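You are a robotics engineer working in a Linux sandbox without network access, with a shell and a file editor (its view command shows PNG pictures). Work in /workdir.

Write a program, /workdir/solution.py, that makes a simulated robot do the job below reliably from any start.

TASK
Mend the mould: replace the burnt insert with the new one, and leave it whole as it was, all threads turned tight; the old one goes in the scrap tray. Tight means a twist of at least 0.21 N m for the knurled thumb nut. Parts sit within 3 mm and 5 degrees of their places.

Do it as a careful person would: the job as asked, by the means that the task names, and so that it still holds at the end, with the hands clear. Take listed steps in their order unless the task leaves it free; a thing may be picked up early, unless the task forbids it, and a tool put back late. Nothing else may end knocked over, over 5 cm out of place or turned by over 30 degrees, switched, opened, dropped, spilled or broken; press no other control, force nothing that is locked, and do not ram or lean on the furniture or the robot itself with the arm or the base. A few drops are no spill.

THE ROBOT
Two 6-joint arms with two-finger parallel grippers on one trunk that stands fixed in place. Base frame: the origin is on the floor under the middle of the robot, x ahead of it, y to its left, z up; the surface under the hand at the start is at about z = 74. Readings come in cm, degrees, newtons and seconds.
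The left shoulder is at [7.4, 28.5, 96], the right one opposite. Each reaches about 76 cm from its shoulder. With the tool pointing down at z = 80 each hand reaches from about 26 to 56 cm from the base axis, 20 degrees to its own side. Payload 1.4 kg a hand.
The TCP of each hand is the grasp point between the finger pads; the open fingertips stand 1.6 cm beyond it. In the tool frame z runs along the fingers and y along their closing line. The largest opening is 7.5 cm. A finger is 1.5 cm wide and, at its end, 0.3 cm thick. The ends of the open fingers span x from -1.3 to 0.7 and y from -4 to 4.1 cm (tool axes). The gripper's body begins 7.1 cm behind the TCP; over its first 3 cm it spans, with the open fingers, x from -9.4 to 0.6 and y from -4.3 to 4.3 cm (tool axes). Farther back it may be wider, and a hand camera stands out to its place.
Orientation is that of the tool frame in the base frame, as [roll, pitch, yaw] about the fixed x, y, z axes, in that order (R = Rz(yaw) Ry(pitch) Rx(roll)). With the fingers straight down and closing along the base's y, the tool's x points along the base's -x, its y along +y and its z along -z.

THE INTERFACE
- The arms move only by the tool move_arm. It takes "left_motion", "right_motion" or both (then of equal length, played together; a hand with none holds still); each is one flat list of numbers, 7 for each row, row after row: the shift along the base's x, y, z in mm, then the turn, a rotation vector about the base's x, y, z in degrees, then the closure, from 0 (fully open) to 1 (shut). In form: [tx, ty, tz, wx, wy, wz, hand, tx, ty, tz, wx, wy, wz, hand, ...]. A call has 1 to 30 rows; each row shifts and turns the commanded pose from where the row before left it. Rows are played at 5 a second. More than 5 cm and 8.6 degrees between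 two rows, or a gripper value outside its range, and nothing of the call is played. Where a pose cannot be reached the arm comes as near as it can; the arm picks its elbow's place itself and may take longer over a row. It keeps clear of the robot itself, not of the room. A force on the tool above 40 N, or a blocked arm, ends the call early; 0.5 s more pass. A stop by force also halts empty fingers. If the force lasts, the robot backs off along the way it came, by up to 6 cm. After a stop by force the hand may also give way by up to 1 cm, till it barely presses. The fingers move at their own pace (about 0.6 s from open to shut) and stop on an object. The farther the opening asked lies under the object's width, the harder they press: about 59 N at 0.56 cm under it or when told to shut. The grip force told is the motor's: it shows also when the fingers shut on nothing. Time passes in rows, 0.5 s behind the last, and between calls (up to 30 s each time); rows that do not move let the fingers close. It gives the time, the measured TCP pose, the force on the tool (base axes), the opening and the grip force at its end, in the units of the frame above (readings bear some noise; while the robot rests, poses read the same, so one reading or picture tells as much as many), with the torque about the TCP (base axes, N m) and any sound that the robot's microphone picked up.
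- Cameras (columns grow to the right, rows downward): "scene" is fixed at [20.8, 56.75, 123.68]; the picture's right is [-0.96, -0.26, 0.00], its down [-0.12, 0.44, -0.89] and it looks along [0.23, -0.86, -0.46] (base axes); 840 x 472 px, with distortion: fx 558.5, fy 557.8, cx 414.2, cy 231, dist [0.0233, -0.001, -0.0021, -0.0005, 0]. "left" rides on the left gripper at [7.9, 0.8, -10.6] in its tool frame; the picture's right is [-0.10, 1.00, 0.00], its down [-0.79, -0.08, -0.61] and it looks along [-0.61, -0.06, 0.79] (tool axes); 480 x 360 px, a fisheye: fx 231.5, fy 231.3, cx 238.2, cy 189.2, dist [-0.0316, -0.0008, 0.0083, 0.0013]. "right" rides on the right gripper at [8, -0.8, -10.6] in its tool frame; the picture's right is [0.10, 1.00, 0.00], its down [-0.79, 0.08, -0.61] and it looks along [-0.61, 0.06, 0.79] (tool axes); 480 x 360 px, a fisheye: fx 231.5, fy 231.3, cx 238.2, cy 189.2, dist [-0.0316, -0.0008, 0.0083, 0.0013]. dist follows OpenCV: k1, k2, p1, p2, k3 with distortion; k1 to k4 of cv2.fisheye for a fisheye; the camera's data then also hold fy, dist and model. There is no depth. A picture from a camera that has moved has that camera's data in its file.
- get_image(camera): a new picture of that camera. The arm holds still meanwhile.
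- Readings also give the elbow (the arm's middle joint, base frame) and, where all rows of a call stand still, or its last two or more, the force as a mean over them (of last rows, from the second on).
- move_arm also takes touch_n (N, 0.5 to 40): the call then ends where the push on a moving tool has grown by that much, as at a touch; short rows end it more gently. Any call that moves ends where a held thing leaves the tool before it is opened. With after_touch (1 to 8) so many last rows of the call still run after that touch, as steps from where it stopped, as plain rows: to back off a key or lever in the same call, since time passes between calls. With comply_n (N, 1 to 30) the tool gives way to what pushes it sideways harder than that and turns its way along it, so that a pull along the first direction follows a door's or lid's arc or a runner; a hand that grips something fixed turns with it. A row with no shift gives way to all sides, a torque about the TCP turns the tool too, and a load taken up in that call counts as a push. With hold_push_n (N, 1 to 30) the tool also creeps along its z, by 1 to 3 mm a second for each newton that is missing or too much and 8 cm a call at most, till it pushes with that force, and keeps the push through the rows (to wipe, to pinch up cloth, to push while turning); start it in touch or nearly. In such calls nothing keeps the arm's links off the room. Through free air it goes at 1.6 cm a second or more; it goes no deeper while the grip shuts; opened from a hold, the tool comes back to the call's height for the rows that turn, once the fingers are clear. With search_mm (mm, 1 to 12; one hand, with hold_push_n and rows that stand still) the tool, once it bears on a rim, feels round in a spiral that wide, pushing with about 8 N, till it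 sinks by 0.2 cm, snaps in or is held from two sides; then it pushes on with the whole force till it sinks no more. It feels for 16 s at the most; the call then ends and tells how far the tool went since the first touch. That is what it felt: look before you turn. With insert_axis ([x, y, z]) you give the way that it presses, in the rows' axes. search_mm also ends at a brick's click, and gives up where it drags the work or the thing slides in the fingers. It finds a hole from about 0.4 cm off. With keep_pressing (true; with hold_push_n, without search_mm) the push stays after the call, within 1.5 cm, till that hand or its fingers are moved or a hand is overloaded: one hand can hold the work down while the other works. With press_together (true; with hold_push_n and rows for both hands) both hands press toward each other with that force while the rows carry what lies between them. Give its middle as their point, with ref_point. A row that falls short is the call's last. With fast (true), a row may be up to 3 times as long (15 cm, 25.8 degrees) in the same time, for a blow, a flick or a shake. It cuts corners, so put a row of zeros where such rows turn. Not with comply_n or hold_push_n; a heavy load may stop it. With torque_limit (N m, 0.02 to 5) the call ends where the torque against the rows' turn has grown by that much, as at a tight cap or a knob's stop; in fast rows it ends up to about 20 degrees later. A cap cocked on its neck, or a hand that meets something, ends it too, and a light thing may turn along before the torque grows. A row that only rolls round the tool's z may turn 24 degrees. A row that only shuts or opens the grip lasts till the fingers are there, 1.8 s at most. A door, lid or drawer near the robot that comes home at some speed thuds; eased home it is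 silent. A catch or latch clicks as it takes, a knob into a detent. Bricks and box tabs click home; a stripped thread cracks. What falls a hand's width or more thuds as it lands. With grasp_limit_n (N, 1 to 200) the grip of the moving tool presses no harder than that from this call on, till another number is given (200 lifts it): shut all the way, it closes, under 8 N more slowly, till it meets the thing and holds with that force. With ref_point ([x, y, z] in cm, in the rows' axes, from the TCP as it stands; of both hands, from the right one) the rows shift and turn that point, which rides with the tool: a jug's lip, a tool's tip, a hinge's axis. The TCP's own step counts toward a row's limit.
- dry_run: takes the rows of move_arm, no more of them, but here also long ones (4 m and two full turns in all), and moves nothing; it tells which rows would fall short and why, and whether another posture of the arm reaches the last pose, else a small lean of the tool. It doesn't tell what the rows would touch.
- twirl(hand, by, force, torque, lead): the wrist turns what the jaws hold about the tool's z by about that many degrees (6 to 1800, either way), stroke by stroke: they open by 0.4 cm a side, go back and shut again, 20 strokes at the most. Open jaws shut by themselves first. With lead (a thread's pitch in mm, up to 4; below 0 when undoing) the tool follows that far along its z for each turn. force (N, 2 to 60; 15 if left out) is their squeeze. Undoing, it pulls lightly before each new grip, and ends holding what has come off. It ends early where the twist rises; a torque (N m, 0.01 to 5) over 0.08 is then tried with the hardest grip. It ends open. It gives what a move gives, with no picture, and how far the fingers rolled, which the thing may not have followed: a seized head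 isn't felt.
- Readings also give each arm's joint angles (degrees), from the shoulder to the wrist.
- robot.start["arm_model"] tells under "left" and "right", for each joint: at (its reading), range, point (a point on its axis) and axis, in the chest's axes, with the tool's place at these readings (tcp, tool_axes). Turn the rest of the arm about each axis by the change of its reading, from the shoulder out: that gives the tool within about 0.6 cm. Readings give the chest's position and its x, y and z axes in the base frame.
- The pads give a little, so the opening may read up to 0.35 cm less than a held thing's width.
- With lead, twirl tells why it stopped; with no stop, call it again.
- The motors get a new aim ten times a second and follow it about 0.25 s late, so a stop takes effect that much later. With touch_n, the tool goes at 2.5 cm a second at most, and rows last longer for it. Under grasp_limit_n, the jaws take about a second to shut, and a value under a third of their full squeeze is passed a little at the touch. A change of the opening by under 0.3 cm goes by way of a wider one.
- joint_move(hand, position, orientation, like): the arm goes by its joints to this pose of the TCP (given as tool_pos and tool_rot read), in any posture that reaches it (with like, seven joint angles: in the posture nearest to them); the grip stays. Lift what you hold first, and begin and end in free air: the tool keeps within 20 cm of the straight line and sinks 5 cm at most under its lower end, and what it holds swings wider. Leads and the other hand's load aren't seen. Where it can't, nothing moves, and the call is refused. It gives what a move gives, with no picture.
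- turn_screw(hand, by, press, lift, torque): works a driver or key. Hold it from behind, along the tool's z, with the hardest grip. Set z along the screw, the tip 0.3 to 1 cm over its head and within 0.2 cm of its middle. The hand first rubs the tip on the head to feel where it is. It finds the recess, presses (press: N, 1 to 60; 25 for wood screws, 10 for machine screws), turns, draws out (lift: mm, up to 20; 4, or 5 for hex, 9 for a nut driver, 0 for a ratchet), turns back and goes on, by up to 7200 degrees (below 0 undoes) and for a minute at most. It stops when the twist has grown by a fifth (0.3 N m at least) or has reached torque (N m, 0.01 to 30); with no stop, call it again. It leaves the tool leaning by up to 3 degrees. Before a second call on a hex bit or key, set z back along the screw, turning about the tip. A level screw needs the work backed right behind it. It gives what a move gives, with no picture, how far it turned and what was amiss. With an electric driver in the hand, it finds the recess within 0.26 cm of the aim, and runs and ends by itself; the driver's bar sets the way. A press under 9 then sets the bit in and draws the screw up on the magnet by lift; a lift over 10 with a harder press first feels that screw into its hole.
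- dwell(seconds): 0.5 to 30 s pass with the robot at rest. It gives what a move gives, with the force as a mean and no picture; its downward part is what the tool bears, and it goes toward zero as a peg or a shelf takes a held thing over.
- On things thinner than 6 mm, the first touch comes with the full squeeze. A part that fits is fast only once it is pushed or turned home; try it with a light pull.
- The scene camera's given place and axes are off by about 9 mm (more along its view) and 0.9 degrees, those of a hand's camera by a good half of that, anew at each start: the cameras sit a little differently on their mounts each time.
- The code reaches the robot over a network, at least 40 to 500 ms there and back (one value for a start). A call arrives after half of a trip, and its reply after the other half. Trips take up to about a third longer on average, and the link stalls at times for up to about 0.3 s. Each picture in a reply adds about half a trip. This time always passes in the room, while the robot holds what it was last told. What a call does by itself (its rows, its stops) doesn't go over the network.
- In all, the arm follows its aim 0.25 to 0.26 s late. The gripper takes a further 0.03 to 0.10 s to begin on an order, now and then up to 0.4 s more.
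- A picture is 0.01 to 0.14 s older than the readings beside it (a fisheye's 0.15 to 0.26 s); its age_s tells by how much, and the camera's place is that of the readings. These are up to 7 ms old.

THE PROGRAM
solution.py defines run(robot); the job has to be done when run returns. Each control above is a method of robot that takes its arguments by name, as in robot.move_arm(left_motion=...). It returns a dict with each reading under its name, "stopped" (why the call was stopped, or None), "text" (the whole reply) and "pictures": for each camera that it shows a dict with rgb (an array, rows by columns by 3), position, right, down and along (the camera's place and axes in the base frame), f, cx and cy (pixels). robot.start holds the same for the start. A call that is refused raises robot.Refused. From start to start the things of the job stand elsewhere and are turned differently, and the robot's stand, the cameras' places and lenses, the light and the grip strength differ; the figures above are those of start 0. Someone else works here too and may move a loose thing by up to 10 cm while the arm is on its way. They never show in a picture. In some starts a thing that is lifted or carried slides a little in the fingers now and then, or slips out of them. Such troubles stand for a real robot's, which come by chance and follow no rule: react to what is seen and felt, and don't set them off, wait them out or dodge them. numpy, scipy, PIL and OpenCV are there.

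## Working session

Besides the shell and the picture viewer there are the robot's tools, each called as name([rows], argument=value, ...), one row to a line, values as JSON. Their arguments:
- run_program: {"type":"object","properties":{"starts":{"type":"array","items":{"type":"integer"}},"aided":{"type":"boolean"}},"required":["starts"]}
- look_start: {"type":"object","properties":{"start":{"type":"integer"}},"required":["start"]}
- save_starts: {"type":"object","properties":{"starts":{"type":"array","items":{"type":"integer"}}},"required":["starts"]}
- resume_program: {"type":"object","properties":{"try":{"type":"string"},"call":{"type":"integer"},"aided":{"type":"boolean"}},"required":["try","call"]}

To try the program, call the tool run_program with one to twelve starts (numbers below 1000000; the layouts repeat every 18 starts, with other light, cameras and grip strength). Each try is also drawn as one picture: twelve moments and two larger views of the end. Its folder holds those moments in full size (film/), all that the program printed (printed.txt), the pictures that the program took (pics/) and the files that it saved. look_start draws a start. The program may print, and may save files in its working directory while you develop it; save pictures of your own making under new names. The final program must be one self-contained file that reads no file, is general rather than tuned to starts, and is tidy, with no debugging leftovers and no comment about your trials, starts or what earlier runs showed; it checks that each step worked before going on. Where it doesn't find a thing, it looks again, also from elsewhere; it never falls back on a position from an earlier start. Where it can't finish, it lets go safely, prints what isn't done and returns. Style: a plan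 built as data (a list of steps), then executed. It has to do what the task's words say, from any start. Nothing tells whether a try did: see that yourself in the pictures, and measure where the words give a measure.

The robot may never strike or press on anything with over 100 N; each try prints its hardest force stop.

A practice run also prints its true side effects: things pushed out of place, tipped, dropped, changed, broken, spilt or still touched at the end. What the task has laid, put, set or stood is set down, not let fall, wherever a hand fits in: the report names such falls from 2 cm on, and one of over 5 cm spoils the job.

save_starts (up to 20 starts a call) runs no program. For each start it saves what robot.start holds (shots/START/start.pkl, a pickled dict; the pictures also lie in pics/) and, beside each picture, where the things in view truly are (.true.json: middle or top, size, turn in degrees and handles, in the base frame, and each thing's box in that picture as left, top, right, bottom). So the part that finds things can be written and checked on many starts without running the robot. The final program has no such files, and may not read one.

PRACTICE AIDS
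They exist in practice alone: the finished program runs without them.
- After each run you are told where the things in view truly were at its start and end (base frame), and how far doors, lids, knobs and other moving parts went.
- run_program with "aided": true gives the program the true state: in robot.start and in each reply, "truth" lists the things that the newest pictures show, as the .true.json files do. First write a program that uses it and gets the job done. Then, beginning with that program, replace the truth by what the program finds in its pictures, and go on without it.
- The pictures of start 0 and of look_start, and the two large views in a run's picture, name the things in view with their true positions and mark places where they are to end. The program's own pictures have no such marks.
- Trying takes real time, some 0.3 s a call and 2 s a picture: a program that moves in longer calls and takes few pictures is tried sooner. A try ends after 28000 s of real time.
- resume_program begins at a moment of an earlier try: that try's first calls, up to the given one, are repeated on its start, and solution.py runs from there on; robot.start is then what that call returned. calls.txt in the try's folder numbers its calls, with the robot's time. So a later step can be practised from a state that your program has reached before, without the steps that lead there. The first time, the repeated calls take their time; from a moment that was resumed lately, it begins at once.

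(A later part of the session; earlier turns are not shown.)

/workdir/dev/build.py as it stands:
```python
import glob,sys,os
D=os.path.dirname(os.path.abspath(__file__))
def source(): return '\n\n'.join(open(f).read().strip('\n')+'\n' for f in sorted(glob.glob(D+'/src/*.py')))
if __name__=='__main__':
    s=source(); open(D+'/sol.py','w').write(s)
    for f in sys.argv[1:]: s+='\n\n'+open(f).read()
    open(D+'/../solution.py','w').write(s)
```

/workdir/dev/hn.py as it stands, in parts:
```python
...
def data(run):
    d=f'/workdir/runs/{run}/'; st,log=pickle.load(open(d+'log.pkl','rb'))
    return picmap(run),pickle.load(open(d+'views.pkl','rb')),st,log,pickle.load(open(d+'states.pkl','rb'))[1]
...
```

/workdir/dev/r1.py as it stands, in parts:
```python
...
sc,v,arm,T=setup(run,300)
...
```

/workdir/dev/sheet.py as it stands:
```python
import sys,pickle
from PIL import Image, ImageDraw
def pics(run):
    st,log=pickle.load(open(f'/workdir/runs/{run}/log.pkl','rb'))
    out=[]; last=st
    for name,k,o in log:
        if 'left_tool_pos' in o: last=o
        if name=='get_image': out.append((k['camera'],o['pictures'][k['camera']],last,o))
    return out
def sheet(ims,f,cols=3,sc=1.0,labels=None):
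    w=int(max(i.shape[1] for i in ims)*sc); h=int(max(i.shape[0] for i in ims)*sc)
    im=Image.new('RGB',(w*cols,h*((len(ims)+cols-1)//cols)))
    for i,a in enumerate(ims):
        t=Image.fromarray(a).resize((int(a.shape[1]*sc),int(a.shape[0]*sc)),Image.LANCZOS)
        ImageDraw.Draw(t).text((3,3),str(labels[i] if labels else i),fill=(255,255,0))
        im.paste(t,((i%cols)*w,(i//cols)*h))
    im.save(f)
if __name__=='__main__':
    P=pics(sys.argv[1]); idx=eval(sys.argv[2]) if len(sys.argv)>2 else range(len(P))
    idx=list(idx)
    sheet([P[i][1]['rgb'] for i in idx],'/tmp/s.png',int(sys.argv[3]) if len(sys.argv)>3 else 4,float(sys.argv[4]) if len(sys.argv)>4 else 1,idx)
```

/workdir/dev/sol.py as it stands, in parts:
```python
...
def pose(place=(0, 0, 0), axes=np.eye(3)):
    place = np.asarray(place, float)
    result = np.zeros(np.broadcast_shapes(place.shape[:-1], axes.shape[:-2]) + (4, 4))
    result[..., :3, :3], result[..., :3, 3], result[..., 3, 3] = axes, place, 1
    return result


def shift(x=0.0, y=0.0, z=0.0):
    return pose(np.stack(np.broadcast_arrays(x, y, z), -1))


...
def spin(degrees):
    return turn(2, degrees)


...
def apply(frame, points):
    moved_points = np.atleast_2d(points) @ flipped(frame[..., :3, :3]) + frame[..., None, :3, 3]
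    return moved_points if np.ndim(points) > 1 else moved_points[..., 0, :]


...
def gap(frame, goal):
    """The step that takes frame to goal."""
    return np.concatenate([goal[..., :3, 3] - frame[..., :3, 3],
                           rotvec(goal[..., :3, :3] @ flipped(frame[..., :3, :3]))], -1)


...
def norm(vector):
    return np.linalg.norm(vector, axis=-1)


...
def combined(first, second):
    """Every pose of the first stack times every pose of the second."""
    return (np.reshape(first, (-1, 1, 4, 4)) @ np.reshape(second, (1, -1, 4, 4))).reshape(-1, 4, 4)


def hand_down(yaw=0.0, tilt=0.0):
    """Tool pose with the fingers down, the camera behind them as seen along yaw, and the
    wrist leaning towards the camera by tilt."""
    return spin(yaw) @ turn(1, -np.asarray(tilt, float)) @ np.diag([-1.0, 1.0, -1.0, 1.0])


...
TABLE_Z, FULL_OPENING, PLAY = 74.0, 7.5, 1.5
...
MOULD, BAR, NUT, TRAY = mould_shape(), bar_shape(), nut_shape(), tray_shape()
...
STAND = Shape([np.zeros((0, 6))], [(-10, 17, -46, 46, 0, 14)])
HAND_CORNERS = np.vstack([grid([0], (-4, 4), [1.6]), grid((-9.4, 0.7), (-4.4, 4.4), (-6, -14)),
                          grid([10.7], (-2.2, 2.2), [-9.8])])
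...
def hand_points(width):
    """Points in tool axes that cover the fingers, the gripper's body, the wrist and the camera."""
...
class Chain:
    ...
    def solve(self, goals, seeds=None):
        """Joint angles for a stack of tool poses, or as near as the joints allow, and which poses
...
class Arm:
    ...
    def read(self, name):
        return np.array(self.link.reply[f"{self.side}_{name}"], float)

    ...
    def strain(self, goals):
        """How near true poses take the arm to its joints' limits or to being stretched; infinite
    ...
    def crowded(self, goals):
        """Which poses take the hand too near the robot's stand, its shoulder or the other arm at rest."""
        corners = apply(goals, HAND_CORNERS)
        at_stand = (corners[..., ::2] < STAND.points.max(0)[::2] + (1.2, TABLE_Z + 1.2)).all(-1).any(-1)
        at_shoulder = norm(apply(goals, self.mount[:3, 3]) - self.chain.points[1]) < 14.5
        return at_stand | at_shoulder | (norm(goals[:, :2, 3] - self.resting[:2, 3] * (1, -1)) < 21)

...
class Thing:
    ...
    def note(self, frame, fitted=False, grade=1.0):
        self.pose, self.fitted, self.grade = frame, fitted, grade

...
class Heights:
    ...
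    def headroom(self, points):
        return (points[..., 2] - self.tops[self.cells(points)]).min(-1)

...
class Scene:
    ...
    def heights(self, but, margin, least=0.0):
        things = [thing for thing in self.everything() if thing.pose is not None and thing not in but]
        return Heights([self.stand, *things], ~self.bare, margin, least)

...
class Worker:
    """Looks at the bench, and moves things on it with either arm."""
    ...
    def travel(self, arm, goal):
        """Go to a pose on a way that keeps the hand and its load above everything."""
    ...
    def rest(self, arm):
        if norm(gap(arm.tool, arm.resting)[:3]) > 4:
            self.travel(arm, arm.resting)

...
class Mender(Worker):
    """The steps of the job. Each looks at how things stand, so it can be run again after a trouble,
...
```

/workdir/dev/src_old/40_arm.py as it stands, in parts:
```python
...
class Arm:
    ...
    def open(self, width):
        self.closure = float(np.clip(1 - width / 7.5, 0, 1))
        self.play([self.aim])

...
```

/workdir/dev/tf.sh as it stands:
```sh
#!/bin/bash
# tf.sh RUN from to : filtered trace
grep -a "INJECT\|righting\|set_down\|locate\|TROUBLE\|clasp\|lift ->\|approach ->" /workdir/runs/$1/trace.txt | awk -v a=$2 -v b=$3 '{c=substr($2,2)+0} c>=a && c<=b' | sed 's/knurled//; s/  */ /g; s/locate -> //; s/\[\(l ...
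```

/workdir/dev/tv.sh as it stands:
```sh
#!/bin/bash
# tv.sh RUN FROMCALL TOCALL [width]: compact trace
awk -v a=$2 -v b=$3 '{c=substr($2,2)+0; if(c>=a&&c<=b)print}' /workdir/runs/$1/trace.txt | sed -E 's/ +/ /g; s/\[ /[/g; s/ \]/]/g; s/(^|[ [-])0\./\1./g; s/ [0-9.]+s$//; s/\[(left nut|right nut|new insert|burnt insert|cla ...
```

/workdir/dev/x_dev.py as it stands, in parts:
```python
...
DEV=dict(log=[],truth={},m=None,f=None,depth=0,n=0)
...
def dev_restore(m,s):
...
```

```bash
cd /workdir/dev; cat r1.py | head -40; cat > /tmp/b1.py <<'EOF'
from hn import *
import mock
M,views,st,log,states=data('030_start376')
class R: start=st; Refused=Exception
m=Mender(R()); 
exec(open('x_dev.py').read().split('def dev_state')[1].join(['def dev_state','']).split('class Proxy')[0]); DEV={}
dev_restore(m,states[6][2]); sc=m.scene
for x in (24,23,22.3,21,20):
    sc.bar.note(shift(x,-13.8,74)@spin(1)); src=sc.bar.pose@BAR.alike
    for arm in m.arms:
        tools=combined(src,BAR.grips); j,ok=arm.chain.solve(tools)
        c=apply(tools,HAND_CORNERS); stand=(c[..., ::2] < STAND.points.max(0)[::2] + (1.2, TABLE_Z + 1.2)).all(-1).any(-1)
        sh=norm(apply(tools, arm.mount[:3, 3]) - arm.chain.points[1])
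        room=sc.heights([sc.bar],.25).headroom(apply(tools,hand_points(2.66)))
        print(x,arm.side,'ok',ok[:10]*1,'stand',stand[:10]*1,'sh',sh[:10].round(0),'room',room[:10].round(1),np.isfinite(arm.strain(tools[:10]))*1)
EOF
PYTHONPATH=. python3 /tmp/b1.py 2>&1 | tail -12
```

```text
"""offline: repeated righting from many fallen poses"""
import sys; sys.path.insert(0,'/workdir/dev')
import os; os.chdir('/workdir/dev')
from hn import *
run='026_start340'
M,views,st,log,states=data(run)
sc,v,arm,T=setup(run,300)
class R:
    start=st; Refused=Exception
w=Worker(R()); w.scene=sc
S=states[max(states)][2]
for a,x in zip(w.arms,S['arms']):
    a.mount=x[0]; seen=x[4]; a.misreading.seen=seen[:-1]; a.misreading.learn(*seen[-1])
sc.nuts[1].pose=None; sc.nuts[1].doubt()
def settle(th,f):
    l=float(lean(f)); sh=th.shape
    up=f[:3,2]; ax=np.cross([0,0,1],up); ax=ax/(norm(ax)+1e-9)
    if sh is NUT: to=0 if l<28 else 47 if l<70 else 90 if l<125 else 180
    elif sh is INSERT: to=0 if l<30 else 90 if l<135 else 180
    else: to=0 if l<45 else 108
    return sh.grounded(nudged(f,np.r_[0,0,0,ax*(to-l)]))
def trial(th,x,y,yaw,fall):
    th.note(th.shape.grounded(shift(x,y,0)@spin(yaw)@tipped(fall)[0])); out=[]; t=time.process_time()
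    for i in range(4):
        if lean(th.pose)<4: break
        try: l=w.righting(th)
        except Trouble: out.append('X'); break
        tl=lambda T:-np.degrees(np.arcsin(T[2,0]))
        out.append(f"{l.arm.side[0]}{l.cost:.0f} t{tl(l.source@l.grip):.0f}>{tl(l.goal@l.grip):.0f} lean{lean(l.goal):.0f}@{l.goal[0,3]:.0f},{l.goal[1,3]:.0f}")
        th.note(settle(th,l.goal))
    print(th.name[:5],(x,y),yaw,fall,'OK ' if lean(th.pose)<4 else 'BAD',' | '.join(out),f"{time.process_time()-t:.1f}s",flush=True)
if __name__=='__main__':
    th={'n':sc.nuts[1],'i':sc.spare,'b':sc.bar}[sys.argv[1]]
    for x,y in eval(sys.argv[2]):
        for fall in eval(sys.argv[4]):
            for yaw in eval(sys.argv[3]): trial(th,x,y,yaw,fall)
Traceback (most recent call last):
  File "/tmp/b1.py", line 1, in <module>
    from hn import *
  File "/workdir/dev/hn.py", line 2, in <module>
    import build,sys,pickle,json,time,glob,functools; exec(build.source())
                                                      ~~~~^^^^^^^^^^^^^^^^
  File "<string>", line 9, in <module>
ModuleNotFoundError: No module named 'cv2'
```

```bash
cd /workdir/dev; sed -i '/^import mock/d' /tmp/b1.py; PYTHONPATH=.:$PYTHONPATH python3 /tmp/b1.py 2>&1 | tail -12; grep -ah "out of reach\|clear of\|robot itself" ../runs/0[12]*/trace.txt | cut -c1-260 | sed 's/^ *[0-9.]* c[0-9]* *//' | sort | uniq -c | sort -rn | head -8
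```

```text
24 right ok [1 1 1 1 1 0 0 0 0 0] stand [0 0 0 0 0 0 0 0 0 0] sh [20. 20. 20. 20. 21. 28. 29. 31. 32. 33.] room [2.3 2.2 2.1 2.  2.  2.3 2.2 2.1 2.  2. ] [1 1 1 1 1 1 0 0 0 0]
24 left ok [0 0 0 0 0 1 1 1 1 1] stand [0 0 0 0 0 0 0 0 0 0] sh [53. 54. 55. 57. 58. 39. 38. 38. 37. 36.] room [2.3 2.2 2.1 2.  2.  2.3 2.2 2.1 2.  2. ] [0 0 0 0 0 0 1 1 1 1]
23 right ok [1 1 1 1 1 0 0 0 0 0] stand [0 0 0 0 0 0 0 0 0 0] sh [19. 19. 19. 19. 20. 28. 29. 30. 31. 32.] room [2.3 2.2 2.1 2.  2.  2.3 2.2 2.1 2.  2. ] [1 1 1 1 1 0 0 0 0 0]
23 left ok [0 0 0 0 0 1 1 1 1 1] stand [0 0 0 0 0 0 0 0 0 0] sh [53. 54. 55. 56. 57. 39. 38. 37. 36. 36.] room [2.3 2.2 2.1 2.  2.  2.3 2.2 2.1 2.  2. ] [0 0 0 0 0 0 1 1 1 1]
22.3 right ok [1 1 1 1 1 0 0 0 0 0] stand [1 1 1 1 1 1 1 1 1 1] sh [19. 19. 19. 19. 19. 27. 29. 30. 31. 32.] room [2.3 2.2 2.1 2.  2.  2.3 2.2 2.1 2.  2. ] [0 0 0 0 0 0 0 0 0 0]
22.3 left ok [0 0 0 0 0 1 1 1 1 1] stand [1 1 1 1 1 1 1 1 1 1] sh [52. 54. 55. 56. 57. 39. 38. 37. 36. 36.] room [2.3 2.2 2.1 2.  2.  2.3 2.2 2.1 2.  2. ] [0 0 0 0 0 0 0 0 0 0]
21 right ok [1 1 1 1 1 0 0 0 0 0] stand [1 1 1 1 1 1 1 1 1 1] sh [18. 18. 18. 18. 18. 27. 28. 29. 30. 31.] room [-4.9 -4.9 -5.1 -5.3 -5.5 -4.9 -4.9 -5.1 -5.3 -5.5] [0 0 0 0 0 0 0 0 0 0]
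21 left ok [0 0 0 0 0 1 1 1 1 1] stand [1 1 1 1 1 1 1 1 1 1] sh [52. 53. 55. 56. 57. 38. 37. 36. 36. 35.] room [-4.9 -4.9 -5.1 -5.3 -5.5 -4.9 -4.9 -5.1 -5.3 -5.5] [0 0 0 0 0 0 0 0 0 0]
20 right ok [1 1 1 1 1 0 0 0 0 0] stand [1 1 1 1 1 1 1 1 1 1] sh [17. 17. 17. 17. 18. 26. 28. 29. 30. 31.] room [-7.3 -7.4 -7.5 -7.7 -7.9 -7.3 -7.4 -7.5 -7.7 -7.9] [0 0 0 0 0 0 0 0 0 0]
20 left ok [0 0 0 0 0 1 1 1 1 1] stand [1 1 1 1 1 1 1 1 1 1] sh [52. 53. 54. 56. 57. 38. 37. 36. 35. 35.] room [-7.3 -7.4 -7.5 -7.7 -7.9 -7.3 -7.4 -7.5 -7.7 -7.9] [0 0 0 0 0 0 0 0 0 0]
     24 !! ['left hand out of reach, approached as far as the arm can: row 1 (row 1: joint 6 at its end (1 is at the shoulder); short by 0.5 cm and 8.0 degrees)']
     23 !! ['left hand out of reach, approached as far as the arm can: row 1 (row 1: joint 6 at its end (1 is at the shoulder); short by 0.6 cm and 8.0 degrees)']
      8 !! ["left hand out of reach, approached as far as the arm can: row 1 (row 1: the arm would meet the robot's body; short by 0.3 cm and 2.0 degrees)"]
      3 !! ['right hand out of reach, approached as far as the arm can: row 1 (row 1: joint 4 at its end (1 is at the shoulder); short by 1.9 cm and 2.0 degrees)']
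      3 !! ['right hand out of reach, approached as far as the arm can: row 1 (row 1: joint 4 at its end (1 is at the shoulder); short by 1.7 cm and 2.0 degrees)']
      2 !! ['right hand out of reach, approached as far as the arm can: row 5 (row 5: joint 4 at its end (1 is at the shoulder); short by 0.9 cm and 0.0 degrees)']
      2 !! ['right hand out of reach, approached as far as the arm can: row 2 (row 2: the arm would meet the other arm; short by 0.9 cm and 4.0 degrees)']
      2 !! ['right hand out of reach, approached as far as the arm can: row 2 (row 2: the arm would meet the other arm; short by 0.6 cm and 4.0 degrees)']
```

```bash
cd /workdir/dev; cat build.py; cat > x_stand.py <<'EOF'
# ---- experiment: how near the stand may the hand come (dry runs only)
def run(robot):
    w=Worker(robot); arm=w.arms[0]; w.rest(w.arms[1])
    for y,yaw,tilt,z in ((-13,90,8,77.8),(-13,90,20,77.8),(-2,90,8,77.8),(-13,135,8,76.2),(-13,60,8,76.2),(-10,180,8,76.2)):
        try: w.travel(arm,shift(32,y,90)@hand_down(min(yaw,150),tilt))
        except Trouble as t: print(t); continue
        out=[]
        for x in np.arange(27,16.9,-1):
            goal=shift(x,y,z)@hand_down(yaw,tilt); mid=shift(32,y,z)@hand_down(yaw,tilt)
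            a,b=gap(arm.reading,mid),gap(mid,goal)
            r=robot.dry_run(right_motion=[*a[:3]*10,*a[3:],0.6,*b[:3]*10,*b[3:],0.6])
            if 'body' in r['text'] or 'short' in r['text'].split('no row')[0] and x==17: out.append((x,r['text'][:170])); 
            if out: break
        print(y,yaw,tilt,out or r['text'][:170],'model stops at',next((x for x in np.arange(27,16.9,-.25) if arm.crowded((shift(x,y,z)@hand_down(yaw,tilt))[None])[0]),None))
EOF
python3 build.py x_stand.py
```

```text
import glob,sys,os
D=os.path.dirname(os.path.abspath(__file__))
def source(): return '\n\n'.join(open(f).read().strip('\n')+'\n' for f in sorted(glob.glob(D+'/src/*.py')))
if __name__=='__main__':
    s=source(); open(D+'/sol.py','w').write(s)
    for f in sys.argv[1:]: s+='\n\n'+open(f).read()
    open(D+'/../solution.py','w').write(s)
```

run_program(starts=[376], aided=true)

```text
start 376: the program ran to its end; ended at 31 s after 45 calls; force stops 0; side effects: none; picture: runs/031_start376/film.png
truly, at the start (base frame, cm): insert middle [44.4, -4.5, 78.0], turned -90.0 degrees; insert middle [37.6, -18.4, 76.0], turned 87.0 degrees; insert middle [44.4, -19.5, 78.0], turned -90.0 degrees; insert middle [50.6, -4.5, 78.0], turned 90.0 degrees; insert middle [50.6, -12.0, 78.0], turned 90.0 degrees; insert middle [50.6, -19.5, 78.0], turned 90.0 degrees; clamp bar middle [47.5, -12.0, 80.3], turned -90.0 degrees; knurled thumb nut middle [47.5, 0.8, 80.1], turned -90.0 degrees; knurled thumb nut middle [47.5, -24.8, 80.1], turned -90.0 degrees; burnt insert middle [44.4, -12.0, 78.0], turned -90.0 degrees; mould scrap top [40.4, 12.4, 74.4], turned -86.0 degrees; jaw pad middle [25.5, 13.0, 75.7], turned -87.0 degrees; scrap tray middle [40.4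, 12.4, 75.5], turned -86.0 degrees
truly, at the end (base frame, cm): insert middle [44.4, -4.5, 78.0], turned -90.0 degrees; insert middle [37.6, -18.4, 76.0], turned 87.0 degrees; insert middle [44.4, -19.5, 78.0], turned -90.0 degrees; insert middle [50.6, -4.5, 78.0], turned 90.0 degrees; insert middle [50.6, -12.0, 78.0], turned 90.0 degrees; insert middle [50.6, -19.5, 78.0], turned 90.0 degrees; clamp bar middle [47.5, -12.0, 80.3], turned -90.0 degrees; knurled thumb nut middle [47.5, 0.8, 80.1], turned -90.0 degrees; knurled thumb nut middle [47.5, -24.8, 80.1], turned -90.0 degrees; burnt insert middle [44.4, -12.0, 78.0], turned -90.0 degrees; mould scrap top [40.4, 12.4, 74.4], turned -86.0 degrees; jaw pad middle [25.5, 13.0, 75.7], turned -87.0 degrees; scrap tray middle [40.4, 12.4, 75.5], turned -86.0 degrees; lock pin middle [34.0, 68.1, 75.6], turned -90.0 degrees; leaflet middle [71.9, -7.4, 87.3], turned -80.0 degrees; jaw pad middle [44.5, 68.5, 75.7], turned -90.0 degrees
-13 90 8 [(np.float64(22.0), "right hand would fall short: row 2 (row 2: the arm would meet the robot's body; short by 0.6 cm and 0.0 degrees; no clear posture reaches the last pose from here; it does")] model stops at 22.5
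-13 90 20 [(np.float64(22.0), "right hand would fall short: row 2 (row 2: the arm would meet the robot's body; short by 0.5 cm and 0.0 degrees; no clear posture reaches the last pose from here; it does")] model stops at 22.5
-2 90 8 [(np.float64(22.0), "right hand would fall short: row 2 (row 2: the arm would meet the robot's body; short by 0.4 cm and 0.0 degrees; no clear posture reaches the last pose from here; it does")] model stops at 22.5
-13 135 8 [(np.float64(26.0), "right hand would fall short: row 2 (row 2: the arm would meet the robot's body; short by 0.7 cm and 0.0 degrees; no clear posture reaches the last pose from here; it does")] model stops at 27.0
-13 60 8 [(np.float64(21.0), "right hand would fall short: row 2 (row 2: the arm would meet the robot's body; short by 1.2 cm and 0.0 degrees; no clear posture reaches the last pose from here; it does")] model stops at 26.0
-10 180 8 [(np.float64(17.0), 'right hand would fall short: row 1, 2 (row 1: joint 6 at its end (1 is at the shoulder); short by 9.8 cm and 22.0 degrees; no clear posture reaches the last pose from her')] model stops at 26.5
```

```bash
cd /workdir/dev; ./tf.sh 030_start370 195 330 175 | head -75
```

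```text
c198 clamp bar passing True 0.78 < T0.86>  [38.3, -18.1, 76.0] yaw -90.0 tilt 0 est-true [ 0.05 0.14 -0.02] lean 0.1]
c198 clamp bar True 0.78 < T0.92>  [38.3, -18.1, 76.0] yaw -90.0 tilt 0 est-true [ 0.05 0.15 -0.04] lean 0.2]
c201 clamp bar passing True 0.99 < T0.99>  [38.3, -18.1, 76.0] yaw -90.0 tilt 0 est-true [ 0.13 0.04 -0.07] lean 0.3]
c207 approach -> miss [-0.03 -0.04 -0.14 0.02 -0.06 -0.03]
c208 clasp -> w 3.22 41.9N  [49.4, -17.0, 78.0] yaw -90.0 tilt 0 est-true [0. 0. 0.] lean 0.0]
c210 lift -> True  [49.2, -17.1, 81.2] yaw -90.0 tilt 1 est-true [0.08 0.05 0.01] lean 0.6]
c211 INJECT burnt insert [ 41.33 -17.25 79.46] yaw -1 tilt 1
c213 TROUBLE the burnt insert slipped out of the fingers
c218 burnt insert True 0.77 < P0.72 T0.66 T0.71 T0.19 A0.80 L0.78 L0.20>  [43.3, -17.3, 76.8] yaw -90.0 tilt 70 est-true [-0.27 0.01 -0.06] lean 175.0]
c220 burnt insert False 0.77 < A0.71 W0.59 T0.70 T0.71 T0.38 A0.75 L0.74 L0.40>  [43.3, -17.3, 76.8] yaw -90.0 tilt 70 est-true [-0.27 0.01 -0.06] lean 175.0]
c222 burnt insert True 0.77 < A0.70 P0.69 A0.81>  [43.3, -17.3, 76.8] yaw -90.0 tilt 70 est-true [ 0.76 -0.29 -0.43] lean 98.1]
c224 burnt insert True 0.89 < A0.74 P0.51 T0.77 T0.70 T0.30 A0.93 L0.74 A0.28 L0.30>  [43.3, -17.3, 76.8] yaw -90.0 tilt 70 est-true [0.09 0.01 0.22] lean 167.0]
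c224 righting -> burnt insert right cost 28.0 from [ 43.81 -17.42 78.77] yaw -1 tilt -11 to [ 44.12 -38.7 77.69] yaw -80 tilt 48 lean 167>108
c227 burnt insert True 0.89 < A0.87 P0.76 W0.90 T0.74 T0.51 T0.23 L0.93 A0.93 A0.28>  [43.3, -17.3, 76.8] yaw -90.0 tilt 70 est-true [-0.14 0.01 0.12] lean 96.7]
c227 TROUBLE the burnt insert lies otherwise than it was seen before
c228 righting -> burnt insert right cost 20.1 from [ 41.59 -17.38 78.34] yaw -1 tilt 49 to [ 30.18 -15.02 77.84] yaw 79 tilt -38 lean 97>10
c231 burnt insert False 0.89 < A0.62 P0.18 W0.27>  [43.3, -17.3, 76.8] yaw -90.0 tilt 70 est-true [-0.14 0.01 0.12] lean 96.7]
c233 burnt insert False 0.89 < A0.41 P0.22 W0.32>  [43.3, -17.3, 76.8] yaw -90.0 tilt 70 est-true [-0.14 0.01 0.12] lean 96.7]
c234 approach -> miss [-0.01 -0.01 -0.06 -0.26 -0.03 -0.01]
c235 clasp -> w 3.18 41.5N  [43.3, -17.3, 76.8] yaw -90.0 tilt 70 est-true [-0.14 0.01 0.12] lean 96.7]
c237 lift -> True  [42.9, -17.4, 79.1] yaw -90.0 tilt 71 est-true [0.17 0.07 0.03] lean 107.3]
c237 set_down burnt insert [ 30. -16. 74.4] yaw -101 tilt 10
c244 burnt insert True 0.91 < P0.63 W0.58 T0.83 L0.95>  [30.1, -16.0, 76.0] yaw -5.0 tilt 180 est-true [-0. -0.01 -0.09] lean 179.1]
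c244 righting -> burnt insert right cost 27.3 from [ 29.85 -16.77 77.05] yaw 84 tilt 47 to [ 40.21 -39.21 77.95] yaw 100 tilt -24 lean 179>108
c247 burnt insert False 0.91 < A0.67 P0.07 W0.17 T0.63 T0.25 T0.23 T0.29 L0.64 L0.40 L0.25 L0.33>  [30.1, -16.0, 76.0] yaw -5.0 tilt 180 est-true [-0. -0.01 0.05] lean 179.1]
c247 TROUBLE the burnt insert is not where it was
c251 burnt insert True 0.89 < T0.70 L0.93>  [30.1, -16.0, 76.0] yaw -5.0 tilt 180 est-true [ 0.1 -0.11 -0.17] lean 178.9]
c251 righting -> burnt insert right cost 27.2 from [ 29.97 -16.53 77.39] yaw -97 tilt -41 to [ 40.14 -38.8 77.73] yaw -80 tilt 30 lean 179>108
c255 burnt insert True 0.88 < A0.91 P0.71 T0.74 L0.91>  [30.1, -16.0, 76.0] yaw -5.0 tilt 180 est-true [ 0.03 -0.01 -0.11] lean 180.0]
c257 burnt insert True 0.87 < A0.90 P0.81 W0.81 T0.81 L0.90>  [30.1, -16.0, 76.0] yaw -5.0 tilt 180 est-true [ 0.02 -0. -0.06] lean 179.7]
c257 TROUBLE the burnt insert lies otherwise than it was seen before
c258 righting -> burnt insert right cost 27.3 from [ 30.02 -15.36 77.33] yaw 84 tilt -42 to [ 40.14 -38.8 77.73] yaw -80 tilt 30 lean 180>108
c261 burnt insert True 0.88 < A0.91 P0.64 W0.77 T0.86 L0.91>  [30.1, -16.0, 76.0] yaw -5.0 tilt 180 est-true [ 0.08 -0.1 0. ] lean 176.5]
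c263 burnt insert True 0.89 < A0.91 P0.73 T0.80 L0.92>  [30.1, -16.0, 76.0] yaw -5.0 tilt 180 est-true [ 0.01 0.04 -0.01] lean 179.5]
c265 burnt insert True 0.88 < A0.91 P0.58 W0.72 T0.85 L0.91>  [30.1, -16.0, 76.0] yaw -5.0 tilt 180 est-true [-0. -0.01 -0.06] lean 179.8]
c266 approach -> miss [ 0.04 -0.02 0.04 -0.13 -0.33 -0. ]
c267 clasp -> w 3.17 51.9N  [30.0, -16.0, 76.0] yaw -5.0 tilt 180 est-true [ 0.1 -0.01 -0.06] lean 179.8]
c269 lift -> True  [29.9, -15.8, 78.6] yaw -6.0 tilt 180 est-true [ 0.03 0.06 -0.23] lean 174.4]
c269 set_down burnt insert [ 40. -38. 77.42] yaw 100 tilt -72
c278 burnt insert True 0.83 < N0.81 A0.87>  [40.9, -39.6, 76.1] yaw -169.0 tilt 120 est-true [-0.1 -0.44 0.14] lean 85.9]
c281 burnt insert False 0.00 < P0.44 T0.62 L0.59>  [40.9, -39.6, 76.1] yaw -169.0 tilt 120 est-true [-0.1 -0.44 0.14] lean 85.9]
c283 burnt insert False 0.00 < T0.79 L0.68 L0.83>  [40.9, -39.6, 76.1] yaw -169.0 tilt 120 est-true [-0.1 -0.44 0.14] lean 85.9]
c285 burnt insert True 0.82 < T0.71 L0.86>  [40.9, -39.6, 76.1] yaw -169.0 tilt 120 est-true [-0.08 0.31 0.18] lean 89.2]
c285 righting -> burnt insert right cost 15.6 from [ 40.36 -40.19 78.29] yaw -78 tilt -35 to [ 39.29 -38.85 77.53] yaw -58 tilt 44 lean 89>10
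c288 burnt insert True 0.77 < A0.78 P0.64 T0.69 L0.80>  [40.9, -39.6, 76.1] yaw -169.0 tilt 120 est-true [ 0.06 -0.53 0.13] lean 90.6]
c291 burnt insert True 0.75 fitted < A0.73 P0.82 T0.48 T0.19 T0.61 L0.67 L0.32 L0.72>  [40.9, -39.6, 76.1] yaw -169.0 tilt 120 est-true [ 8.41 22.66 2.15] lean 1.4]
c291 TROUBLE the burnt insert lies otherwise than it was seen before
c294 burnt insert False 0.00 < T0.72 T0.76 L0.85 L0.83>  [40.9, -39.6, 76.1] yaw -169.0 tilt 120 est-true [ 8.41 22.66 2.15] lean 1.4]
c296 burnt insert False 0.00 < P0.56 T0.22 T0.66 L0.20 L0.74>  [40.9, -39.6, 76.1] yaw -169.0 tilt 120 est-true [ 8.41 22.66 2.15] lean 1.4]
c298 burnt insert passing True 0.77 < T0.85>  [40.9, -39.6, 76.1] yaw -169.0 tilt 120 est-true [ 0.12 -0.09 -0.09] lean 0.2]
c298 burnt insert True 0.86 < T0.86>  [40.9, -39.6, 76.1] yaw -169.0 tilt 120 est-true [ 0.12 -0.11 -0.09] lean 0.2]
c301 burnt insert True 0.87 < N0.82 N0.83 A0.90>  [40.9, -39.6, 76.1] yaw -169.0 tilt 120 est-true [ 0.21 -0.53 -0.12] lean 88.9]
c301 TROUBLE the burnt insert lies otherwise than it was seen before
c302 righting -> burnt insert right cost 18.1 from [ 40.69 -40.87 77.46] yaw -77 tilt -29 to [ 41.69 -39.52 77.24] yaw -57 tilt 50 lean 89>10
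c305 burnt insert False 0.87 < A0.68 T0.17 T0.64 L0.31 L0.68>  [40.9, -39.6, 76.1] yaw -169.0 tilt 120 est-true [ 0.21 -0.53 0.29] lean 88.9]
c305 TROUBLE the burnt insert is not where it was
c309 burnt insert False 0.00 < P0.46 L0.67>  [40.9, -39.6, 76.1] yaw -169.0 tilt 120 est-true [ 0.21 -0.53 0.29] lean 88.9]
c311 burnt insert False 0.00 < T0.60 T0.82 L0.71 L0.82>  [40.9, -39.6, 76.1] yaw -169.0 tilt 120 est-true [ 0.21 -0.53 0.29] lean 88.9]
c313 burnt insert True 0.81 < T0.70 L0.84>  [40.9, -39.6, 76.1] yaw -169.0 tilt 120 est-true [0.03 0.32 0.12] lean 90.8]
c313 righting -> burnt insert right cost 21.7 from [ 40.51 -40.22 78.17] yaw -82 tilt -37 to [ 39.37 -38.81 77.53] yaw -62 tilt 44 lean 91>10
c316 burnt insert True 0.75 < A0.79 P0.70 T0.63 T0.66 L0.66 L0.72>  [40.9, -39.6, 76.1] yaw -169.0 tilt 120 est-true [ 0.04 -0.31 -0.38] lean 102.3]
c320 burnt insert True 0.72 < A0.75 P0.78 T0.30 T0.72 L0.29 L0.72>  [40.9, -39.6, 76.1] yaw -169.0 tilt 120 est-true [ 0.11 -0.13 -0.3 ] lean 111.5]
c320 TROUBLE the burnt insert lies otherwise than it was seen before
c324 burnt insert False 0.00 < P0.41 L0.66>  [40.9, -39.6, 76.1] yaw -169.0 tilt 120 est-true [ 0.11 -0.13 -0.3 ] lean 111.5]
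c326 burnt insert False 0.00 < T0.78 L0.69 L0.85>  [40.9, -39.6, 76.1] yaw -169.0 tilt 120 est-true [ 0.11 -0.13 -0.3 ] lean 111.5]
c328 burnt insert True 0.84 < T0.67 L0.87>  [40.9, -39.6, 76.1] yaw -169.0 tilt 120 est-true [-0.08 0.33 0.16] lean 89.0]
c328 righting -> burnt insert right cost 27.1 from [ 40.36 -40.3 78.23] yaw -78 tilt -41 to [ 39.06 -38.49 76.99] yaw -58 tilt 48 lean 89>0
```

```bash
cd /workdir/dev; grep -a "new insert" ../runs/030_start380/trace.txt | grep -av "look " | sed 's/  */ /g' | cut -c1-200 | head -24; echo; ./tf.sh 030_start379 150 215 170 | grep -a -i "clamp\|INJECT" | head -30
```

```text
 0.0 c0 STEP 0 find the mould, the new insert and the tray
 22.1 c18 locate -> new insert passing True 0.93 < T0.93 T0.21 T0.31 T0.36> [new insert true [33.9, -30.6, 76.0] yaw 74.0 tilt 0 est-true [ 0.11 0.05 -0.03] lean 0.1]
 473.7 c219 STEP 5 fit the new insert
 473.7 c219 route -> new insert direct False right cost 12.9 from [ 35.02 -30.7 77.98] yaw -14 tilt 8 to [ 40. -29.98 78.01] yaw 90 tilt 8 lean 0>0
 473.7 c219 approach new insert
 497.2 c223 locate -> new insert passing True 0.82 < T0.84 T0.70> [new insert true [37.2, -25.1, 76.0] yaw 66.0 tilt 0 est-true [ 0.09 0.09 -0.07] lean 0.1]
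 497.2 c223 locate -> new insert True 0.84 < T0.84 P0.69 T0.84 T0.70 A0.85 L0.88> [new insert true [37.2, -25.1, 76.0] yaw 66.0 tilt 0 est-true [ 0.09 0.09 -0.07] lean 0.1]
 497.2 c223 TROUBLE the new insert lies otherwise than it was seen before
 502.4 c226 locate -> new insert passing True 0.89 < T0.89 T0.37 T0.28> [new insert true [37.2, -25.1, 76.0] yaw 66.0 tilt 0 est-true [ 0.09 0.09 -0.07] lean 0.0]
 502.4 c226 route -> new insert direct False right cost 13.6 from [ 38.05 -25.02 77.94] yaw -21 tilt 8 to [ 40. -29.98 78.01] yaw 90 tilt 8 lean 0>0
 502.4 c226 approach new insert
 521.7 c229 locate -> new insert True 0.95 < T0.95> [new insert true [37.2, -25.1, 76.0] yaw 66.0 tilt 0 est-true [ 0.1 0.07 -0.11] lean 0.1]
 524.8 c231 locate -> new insert True 0.96 < T0.96> [new insert true [37.2, -25.1, 76.0] yaw 66.0 tilt 0 est-true [ 0.11 0.04 -0.13] lean 0.2]
 530.7 c233 clasp -> w 3.19 54.1N [new insert true [37.2, -25.1, 76.0] yaw 66.0 tilt 0 est-true [ 0.11 0.04 -0.13] lean 0.2]
 533.9 c235 lift -> True [new insert true [37.1, -25.2, 78.2] yaw 66.0 tilt 2 est-true [ 0.17 -0.04 -0.12] lean 3.8]
 533.9 c235 set_down new insert [ 40. -30. 74.] yaw -90 tilt -0
 545.9 c241 locate -> new insert passing True 0.84 < N0.84> [new insert true [38.9, -30.2, 76.0] yaw 178.0 tilt 0 est-true [-0.03 0.22 -0.11] lean 0.4]
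 545.9 c241 locate -> new insert True 0.87 < N0.84 N0.84 A0.91> [new insert true [38.9, -30.2, 76.0] yaw 178.0 tilt 0 est-true [-0.06 0.74 -0.67] lean 176.9]
 545.9 c241 righting -> new insert right cost 23.2 from [ 39.79 -27.91 77.41] yaw -89 tilt 33 to [ 39.4 -31.03 78.12] yaw 60 tilt -36 lean 177>108
 545.9 c241 approach new insert
 580.6 c244 locate -> new insert True 0.89 < A0.86 N0.90> [new insert true [38.9, -30.2, 76.0] yaw 178.0 tilt 0 est-true [-0.02 0.09 -0.05] lean 0.2]
 580.6 c244 TROUBLE the new insert lies otherwise than it was seen before
 582.9 c245 route -> new insert direct True right cost 0.1 from [ 39.85 -29.15 77.96] yaw -89 tilt 8 to [43.43 -6.74 80.01] yaw 3 tilt 8 lean 0>0
 582.9 c245 approach new insert

c151 righting -> clamp bar right cost 3.9 from [ 47.6 -11.42 82.04] yaw 89 tilt 8 to [ 32. -12.27 77.77] yaw 89 tilt 8 lean 0>0
c163 INJECT clamp bar [ 47.78 -11.18 81.43] yaw -1 tilt -0
c165 TROUBLE the clamp bar slipped out of the fingers
c170 clamp bar True 0.97 fitted < P0.98 A0.97>  [47.5, -12.0, 80.3] yaw -90.0 tilt 0 est-true [ 0.01 0.01 -0. ] lean 0.9]
c170 righting -> clamp bar right cost 9.0 from [ 47.58 -11.06 82.11] yaw -91 tilt -4 to [ 28. -17.91 77.81] yaw -91 tilt -4 lean 1>0
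c179 set_down clamp bar [ 28. -18. 74.] yaw -1 tilt -0
c183 TROUBLE something is in the way under the clamp bar
c185 set_down clamp bar [ 38. -42. 74.] yaw 90 tilt -0
c191 clamp bar passing True 0.78 < T0.91>  [38.5, -43.0, 76.0] yaw 1.0 tilt 0 est-true [-0.19 0.01 0.03] lean 0.3]
c191 clamp bar True 0.78 < T0.91>  [38.5, -43.0, 76.0] yaw 1.0 tilt 0 est-true [-0.19 0.01 0.02] lean 0.1]
c194 clamp bar passing True 0.78 < T0.92>  [38.5, -43.0, 76.0] yaw 1.0 tilt 0 est-true [-0.2 0.08 -0.05] lean 0.2]
c194 clamp bar True 0.78 < T0.92>  [38.5, -43.0, 76.0] yaw 1.0 tilt 0 est-true [-0.2 0.08 -0.05] lean 0.2]
c196 clamp bar passing True 0.78 < T0.85>  [38.5, -43.0, 76.0] yaw 1.0 tilt 0 est-true [-0.2 0.14 -0.08] lean 0.1]
c196 clamp bar True 0.78 < T0.92>  [38.5, -43.0, 76.0] yaw 1.0 tilt 0 est-true [-0.19 0.14 -0.07] lean 0.2]
c198 clamp bar passing True 0.97 < N0.97>  [38.5, -43.0, 76.0] yaw 1.0 tilt 0 est-true [ 0.23 -0.09 -0.04] lean 0.8]
```

```bash
cd /workdir/dev; ./tv.sh 030_start379 176 191 230 | head -30; ./tv.sh 030_start375 375 383 220 | head -30
```

```text
c176 approach -> miss [.17 -.04 .07 .03 -.22 .05]
c177 clasp -> w 1.17 40.4N [T [47.5, -12.0, 80.3] yaw -90.0 tilt 0 est-true [.01 .01 -.] lean .9]
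c179 look r [47.67 -11.14 85.22] yaw -91 tilt -4 .88/221 [.06 -.04 -.14 -.14 .92 -.22] hold True [.04 -.01 .04 .57 -.06 .22] [T [47.5, -12.1, 83.5] yaw -90.0 tilt 0 est-true [.09 .01 -.02] lean .4]
c179 lift -> True [T [47.5, -12.1, 83.5] yaw -90.0 tilt 0 est-true [.09 .01 -.02] lean .4]
c179 set_down clamp bar [28. -18. 74.] yaw -1 tilt -0
c181 look r [28.82 -17.81 81.22] yaw -90 tilt -4 .97/224 [-.02 -.08 -.35 -.31 -.19 -.13] hold True [-.06 .02 .04 -.21 -.21 -.14] [T [28.9, -19.1, 79.4] yaw -90.0 tilt 4 est-true [.01 .06 .04] lean 2.3]
c183 lower -> [0] 1.94 off [1.41 1.33 1.94 4.05 -2.4 .33] F [-3.5 -4.5 23.8]
c183 TROUBLE something is in the way under the clamp bar
c183 recover 
c185 set_down clamp bar [38. -42. 74.] yaw 90 tilt -0
c187 locate -> new insert passing True .83 < T0.86 T0.45> [T [29.6, -31.5, 76.0] yaw 28.0 tilt 0 est-true [.03 .13 -.05] lean .1]
c187 look r [38.31 -41.88 81.5] yaw -0 tilt -3 .97/350 [.15 .18 -.07 .41 -.18 -.15] hold True SLID [-.68 -. -.21 -.63 -13.91 -.01] [T [39.0, -42.8, 79.8] yaw .0 tilt 15 est-true [-.03 -.02 .02] lean 14.9]
c189 lower -> [0] .09 off [.03 -.05 .09 -.02 -.09 -.19] F [.9 .3 -.2]
c191 locate -> new insert passing True .91 < T0.91 T0.43 T0.44> [T [29.6, -31.5, 76.0] yaw 28.0 tilt 0 est-true [-.01 .15 -.05] lean .0]
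c191 locate -> clamp bar passing True .78 < T0.91> [T [38.5, -43.0, 76.0] yaw 1.0 tilt 0 est-true [-.19 .01 .03] lean .3]
c191 look r [38.01 -41.98 80.5] yaw -0 tilt -18 .98/269 [.13 .03 -.04 .24 -.05 -.11]
c191 locate -> clamp bar True .78 < T0.91> [T [38.5, -43.0, 76.0] yaw 1.0 tilt 0 est-true [-.19 .01 .02] lean .1]
c375 look r [43.46 -12.75 86.74] yaw 25 tilt 12 .81/363 [.01 -.07 .01 .18 .02 .08]
c375 locate -> clamp bar True .98 fitted < P0.98> [T [47.4, -12.0, 80.3] yaw -90.0 tilt 0 est-true [.02 -.05 -.03] lean 1.3]
c375 STEP 7 screw the left nut tight
c375 swing_for -> left tilt 10 -135..65
c379 look l [47.94 2.06 85.71] yaw -134 tilt 10 .83/334 [.04 .08 .03 .04 -.1 .25]
c381 look l [46.97 1.67 85.42] yaw -35 tilt 10 .88/363 [-.13 -.14 .03 -.04 .23 -.15]
c383 look l [47.16 1.36 85.33] yaw 66 tilt 10 .86/233 [-.04 -.06 -.03 .14 .32 -.03]
c383 TROUBLE no hand can move the left nut from where it is
c383 recover 
```

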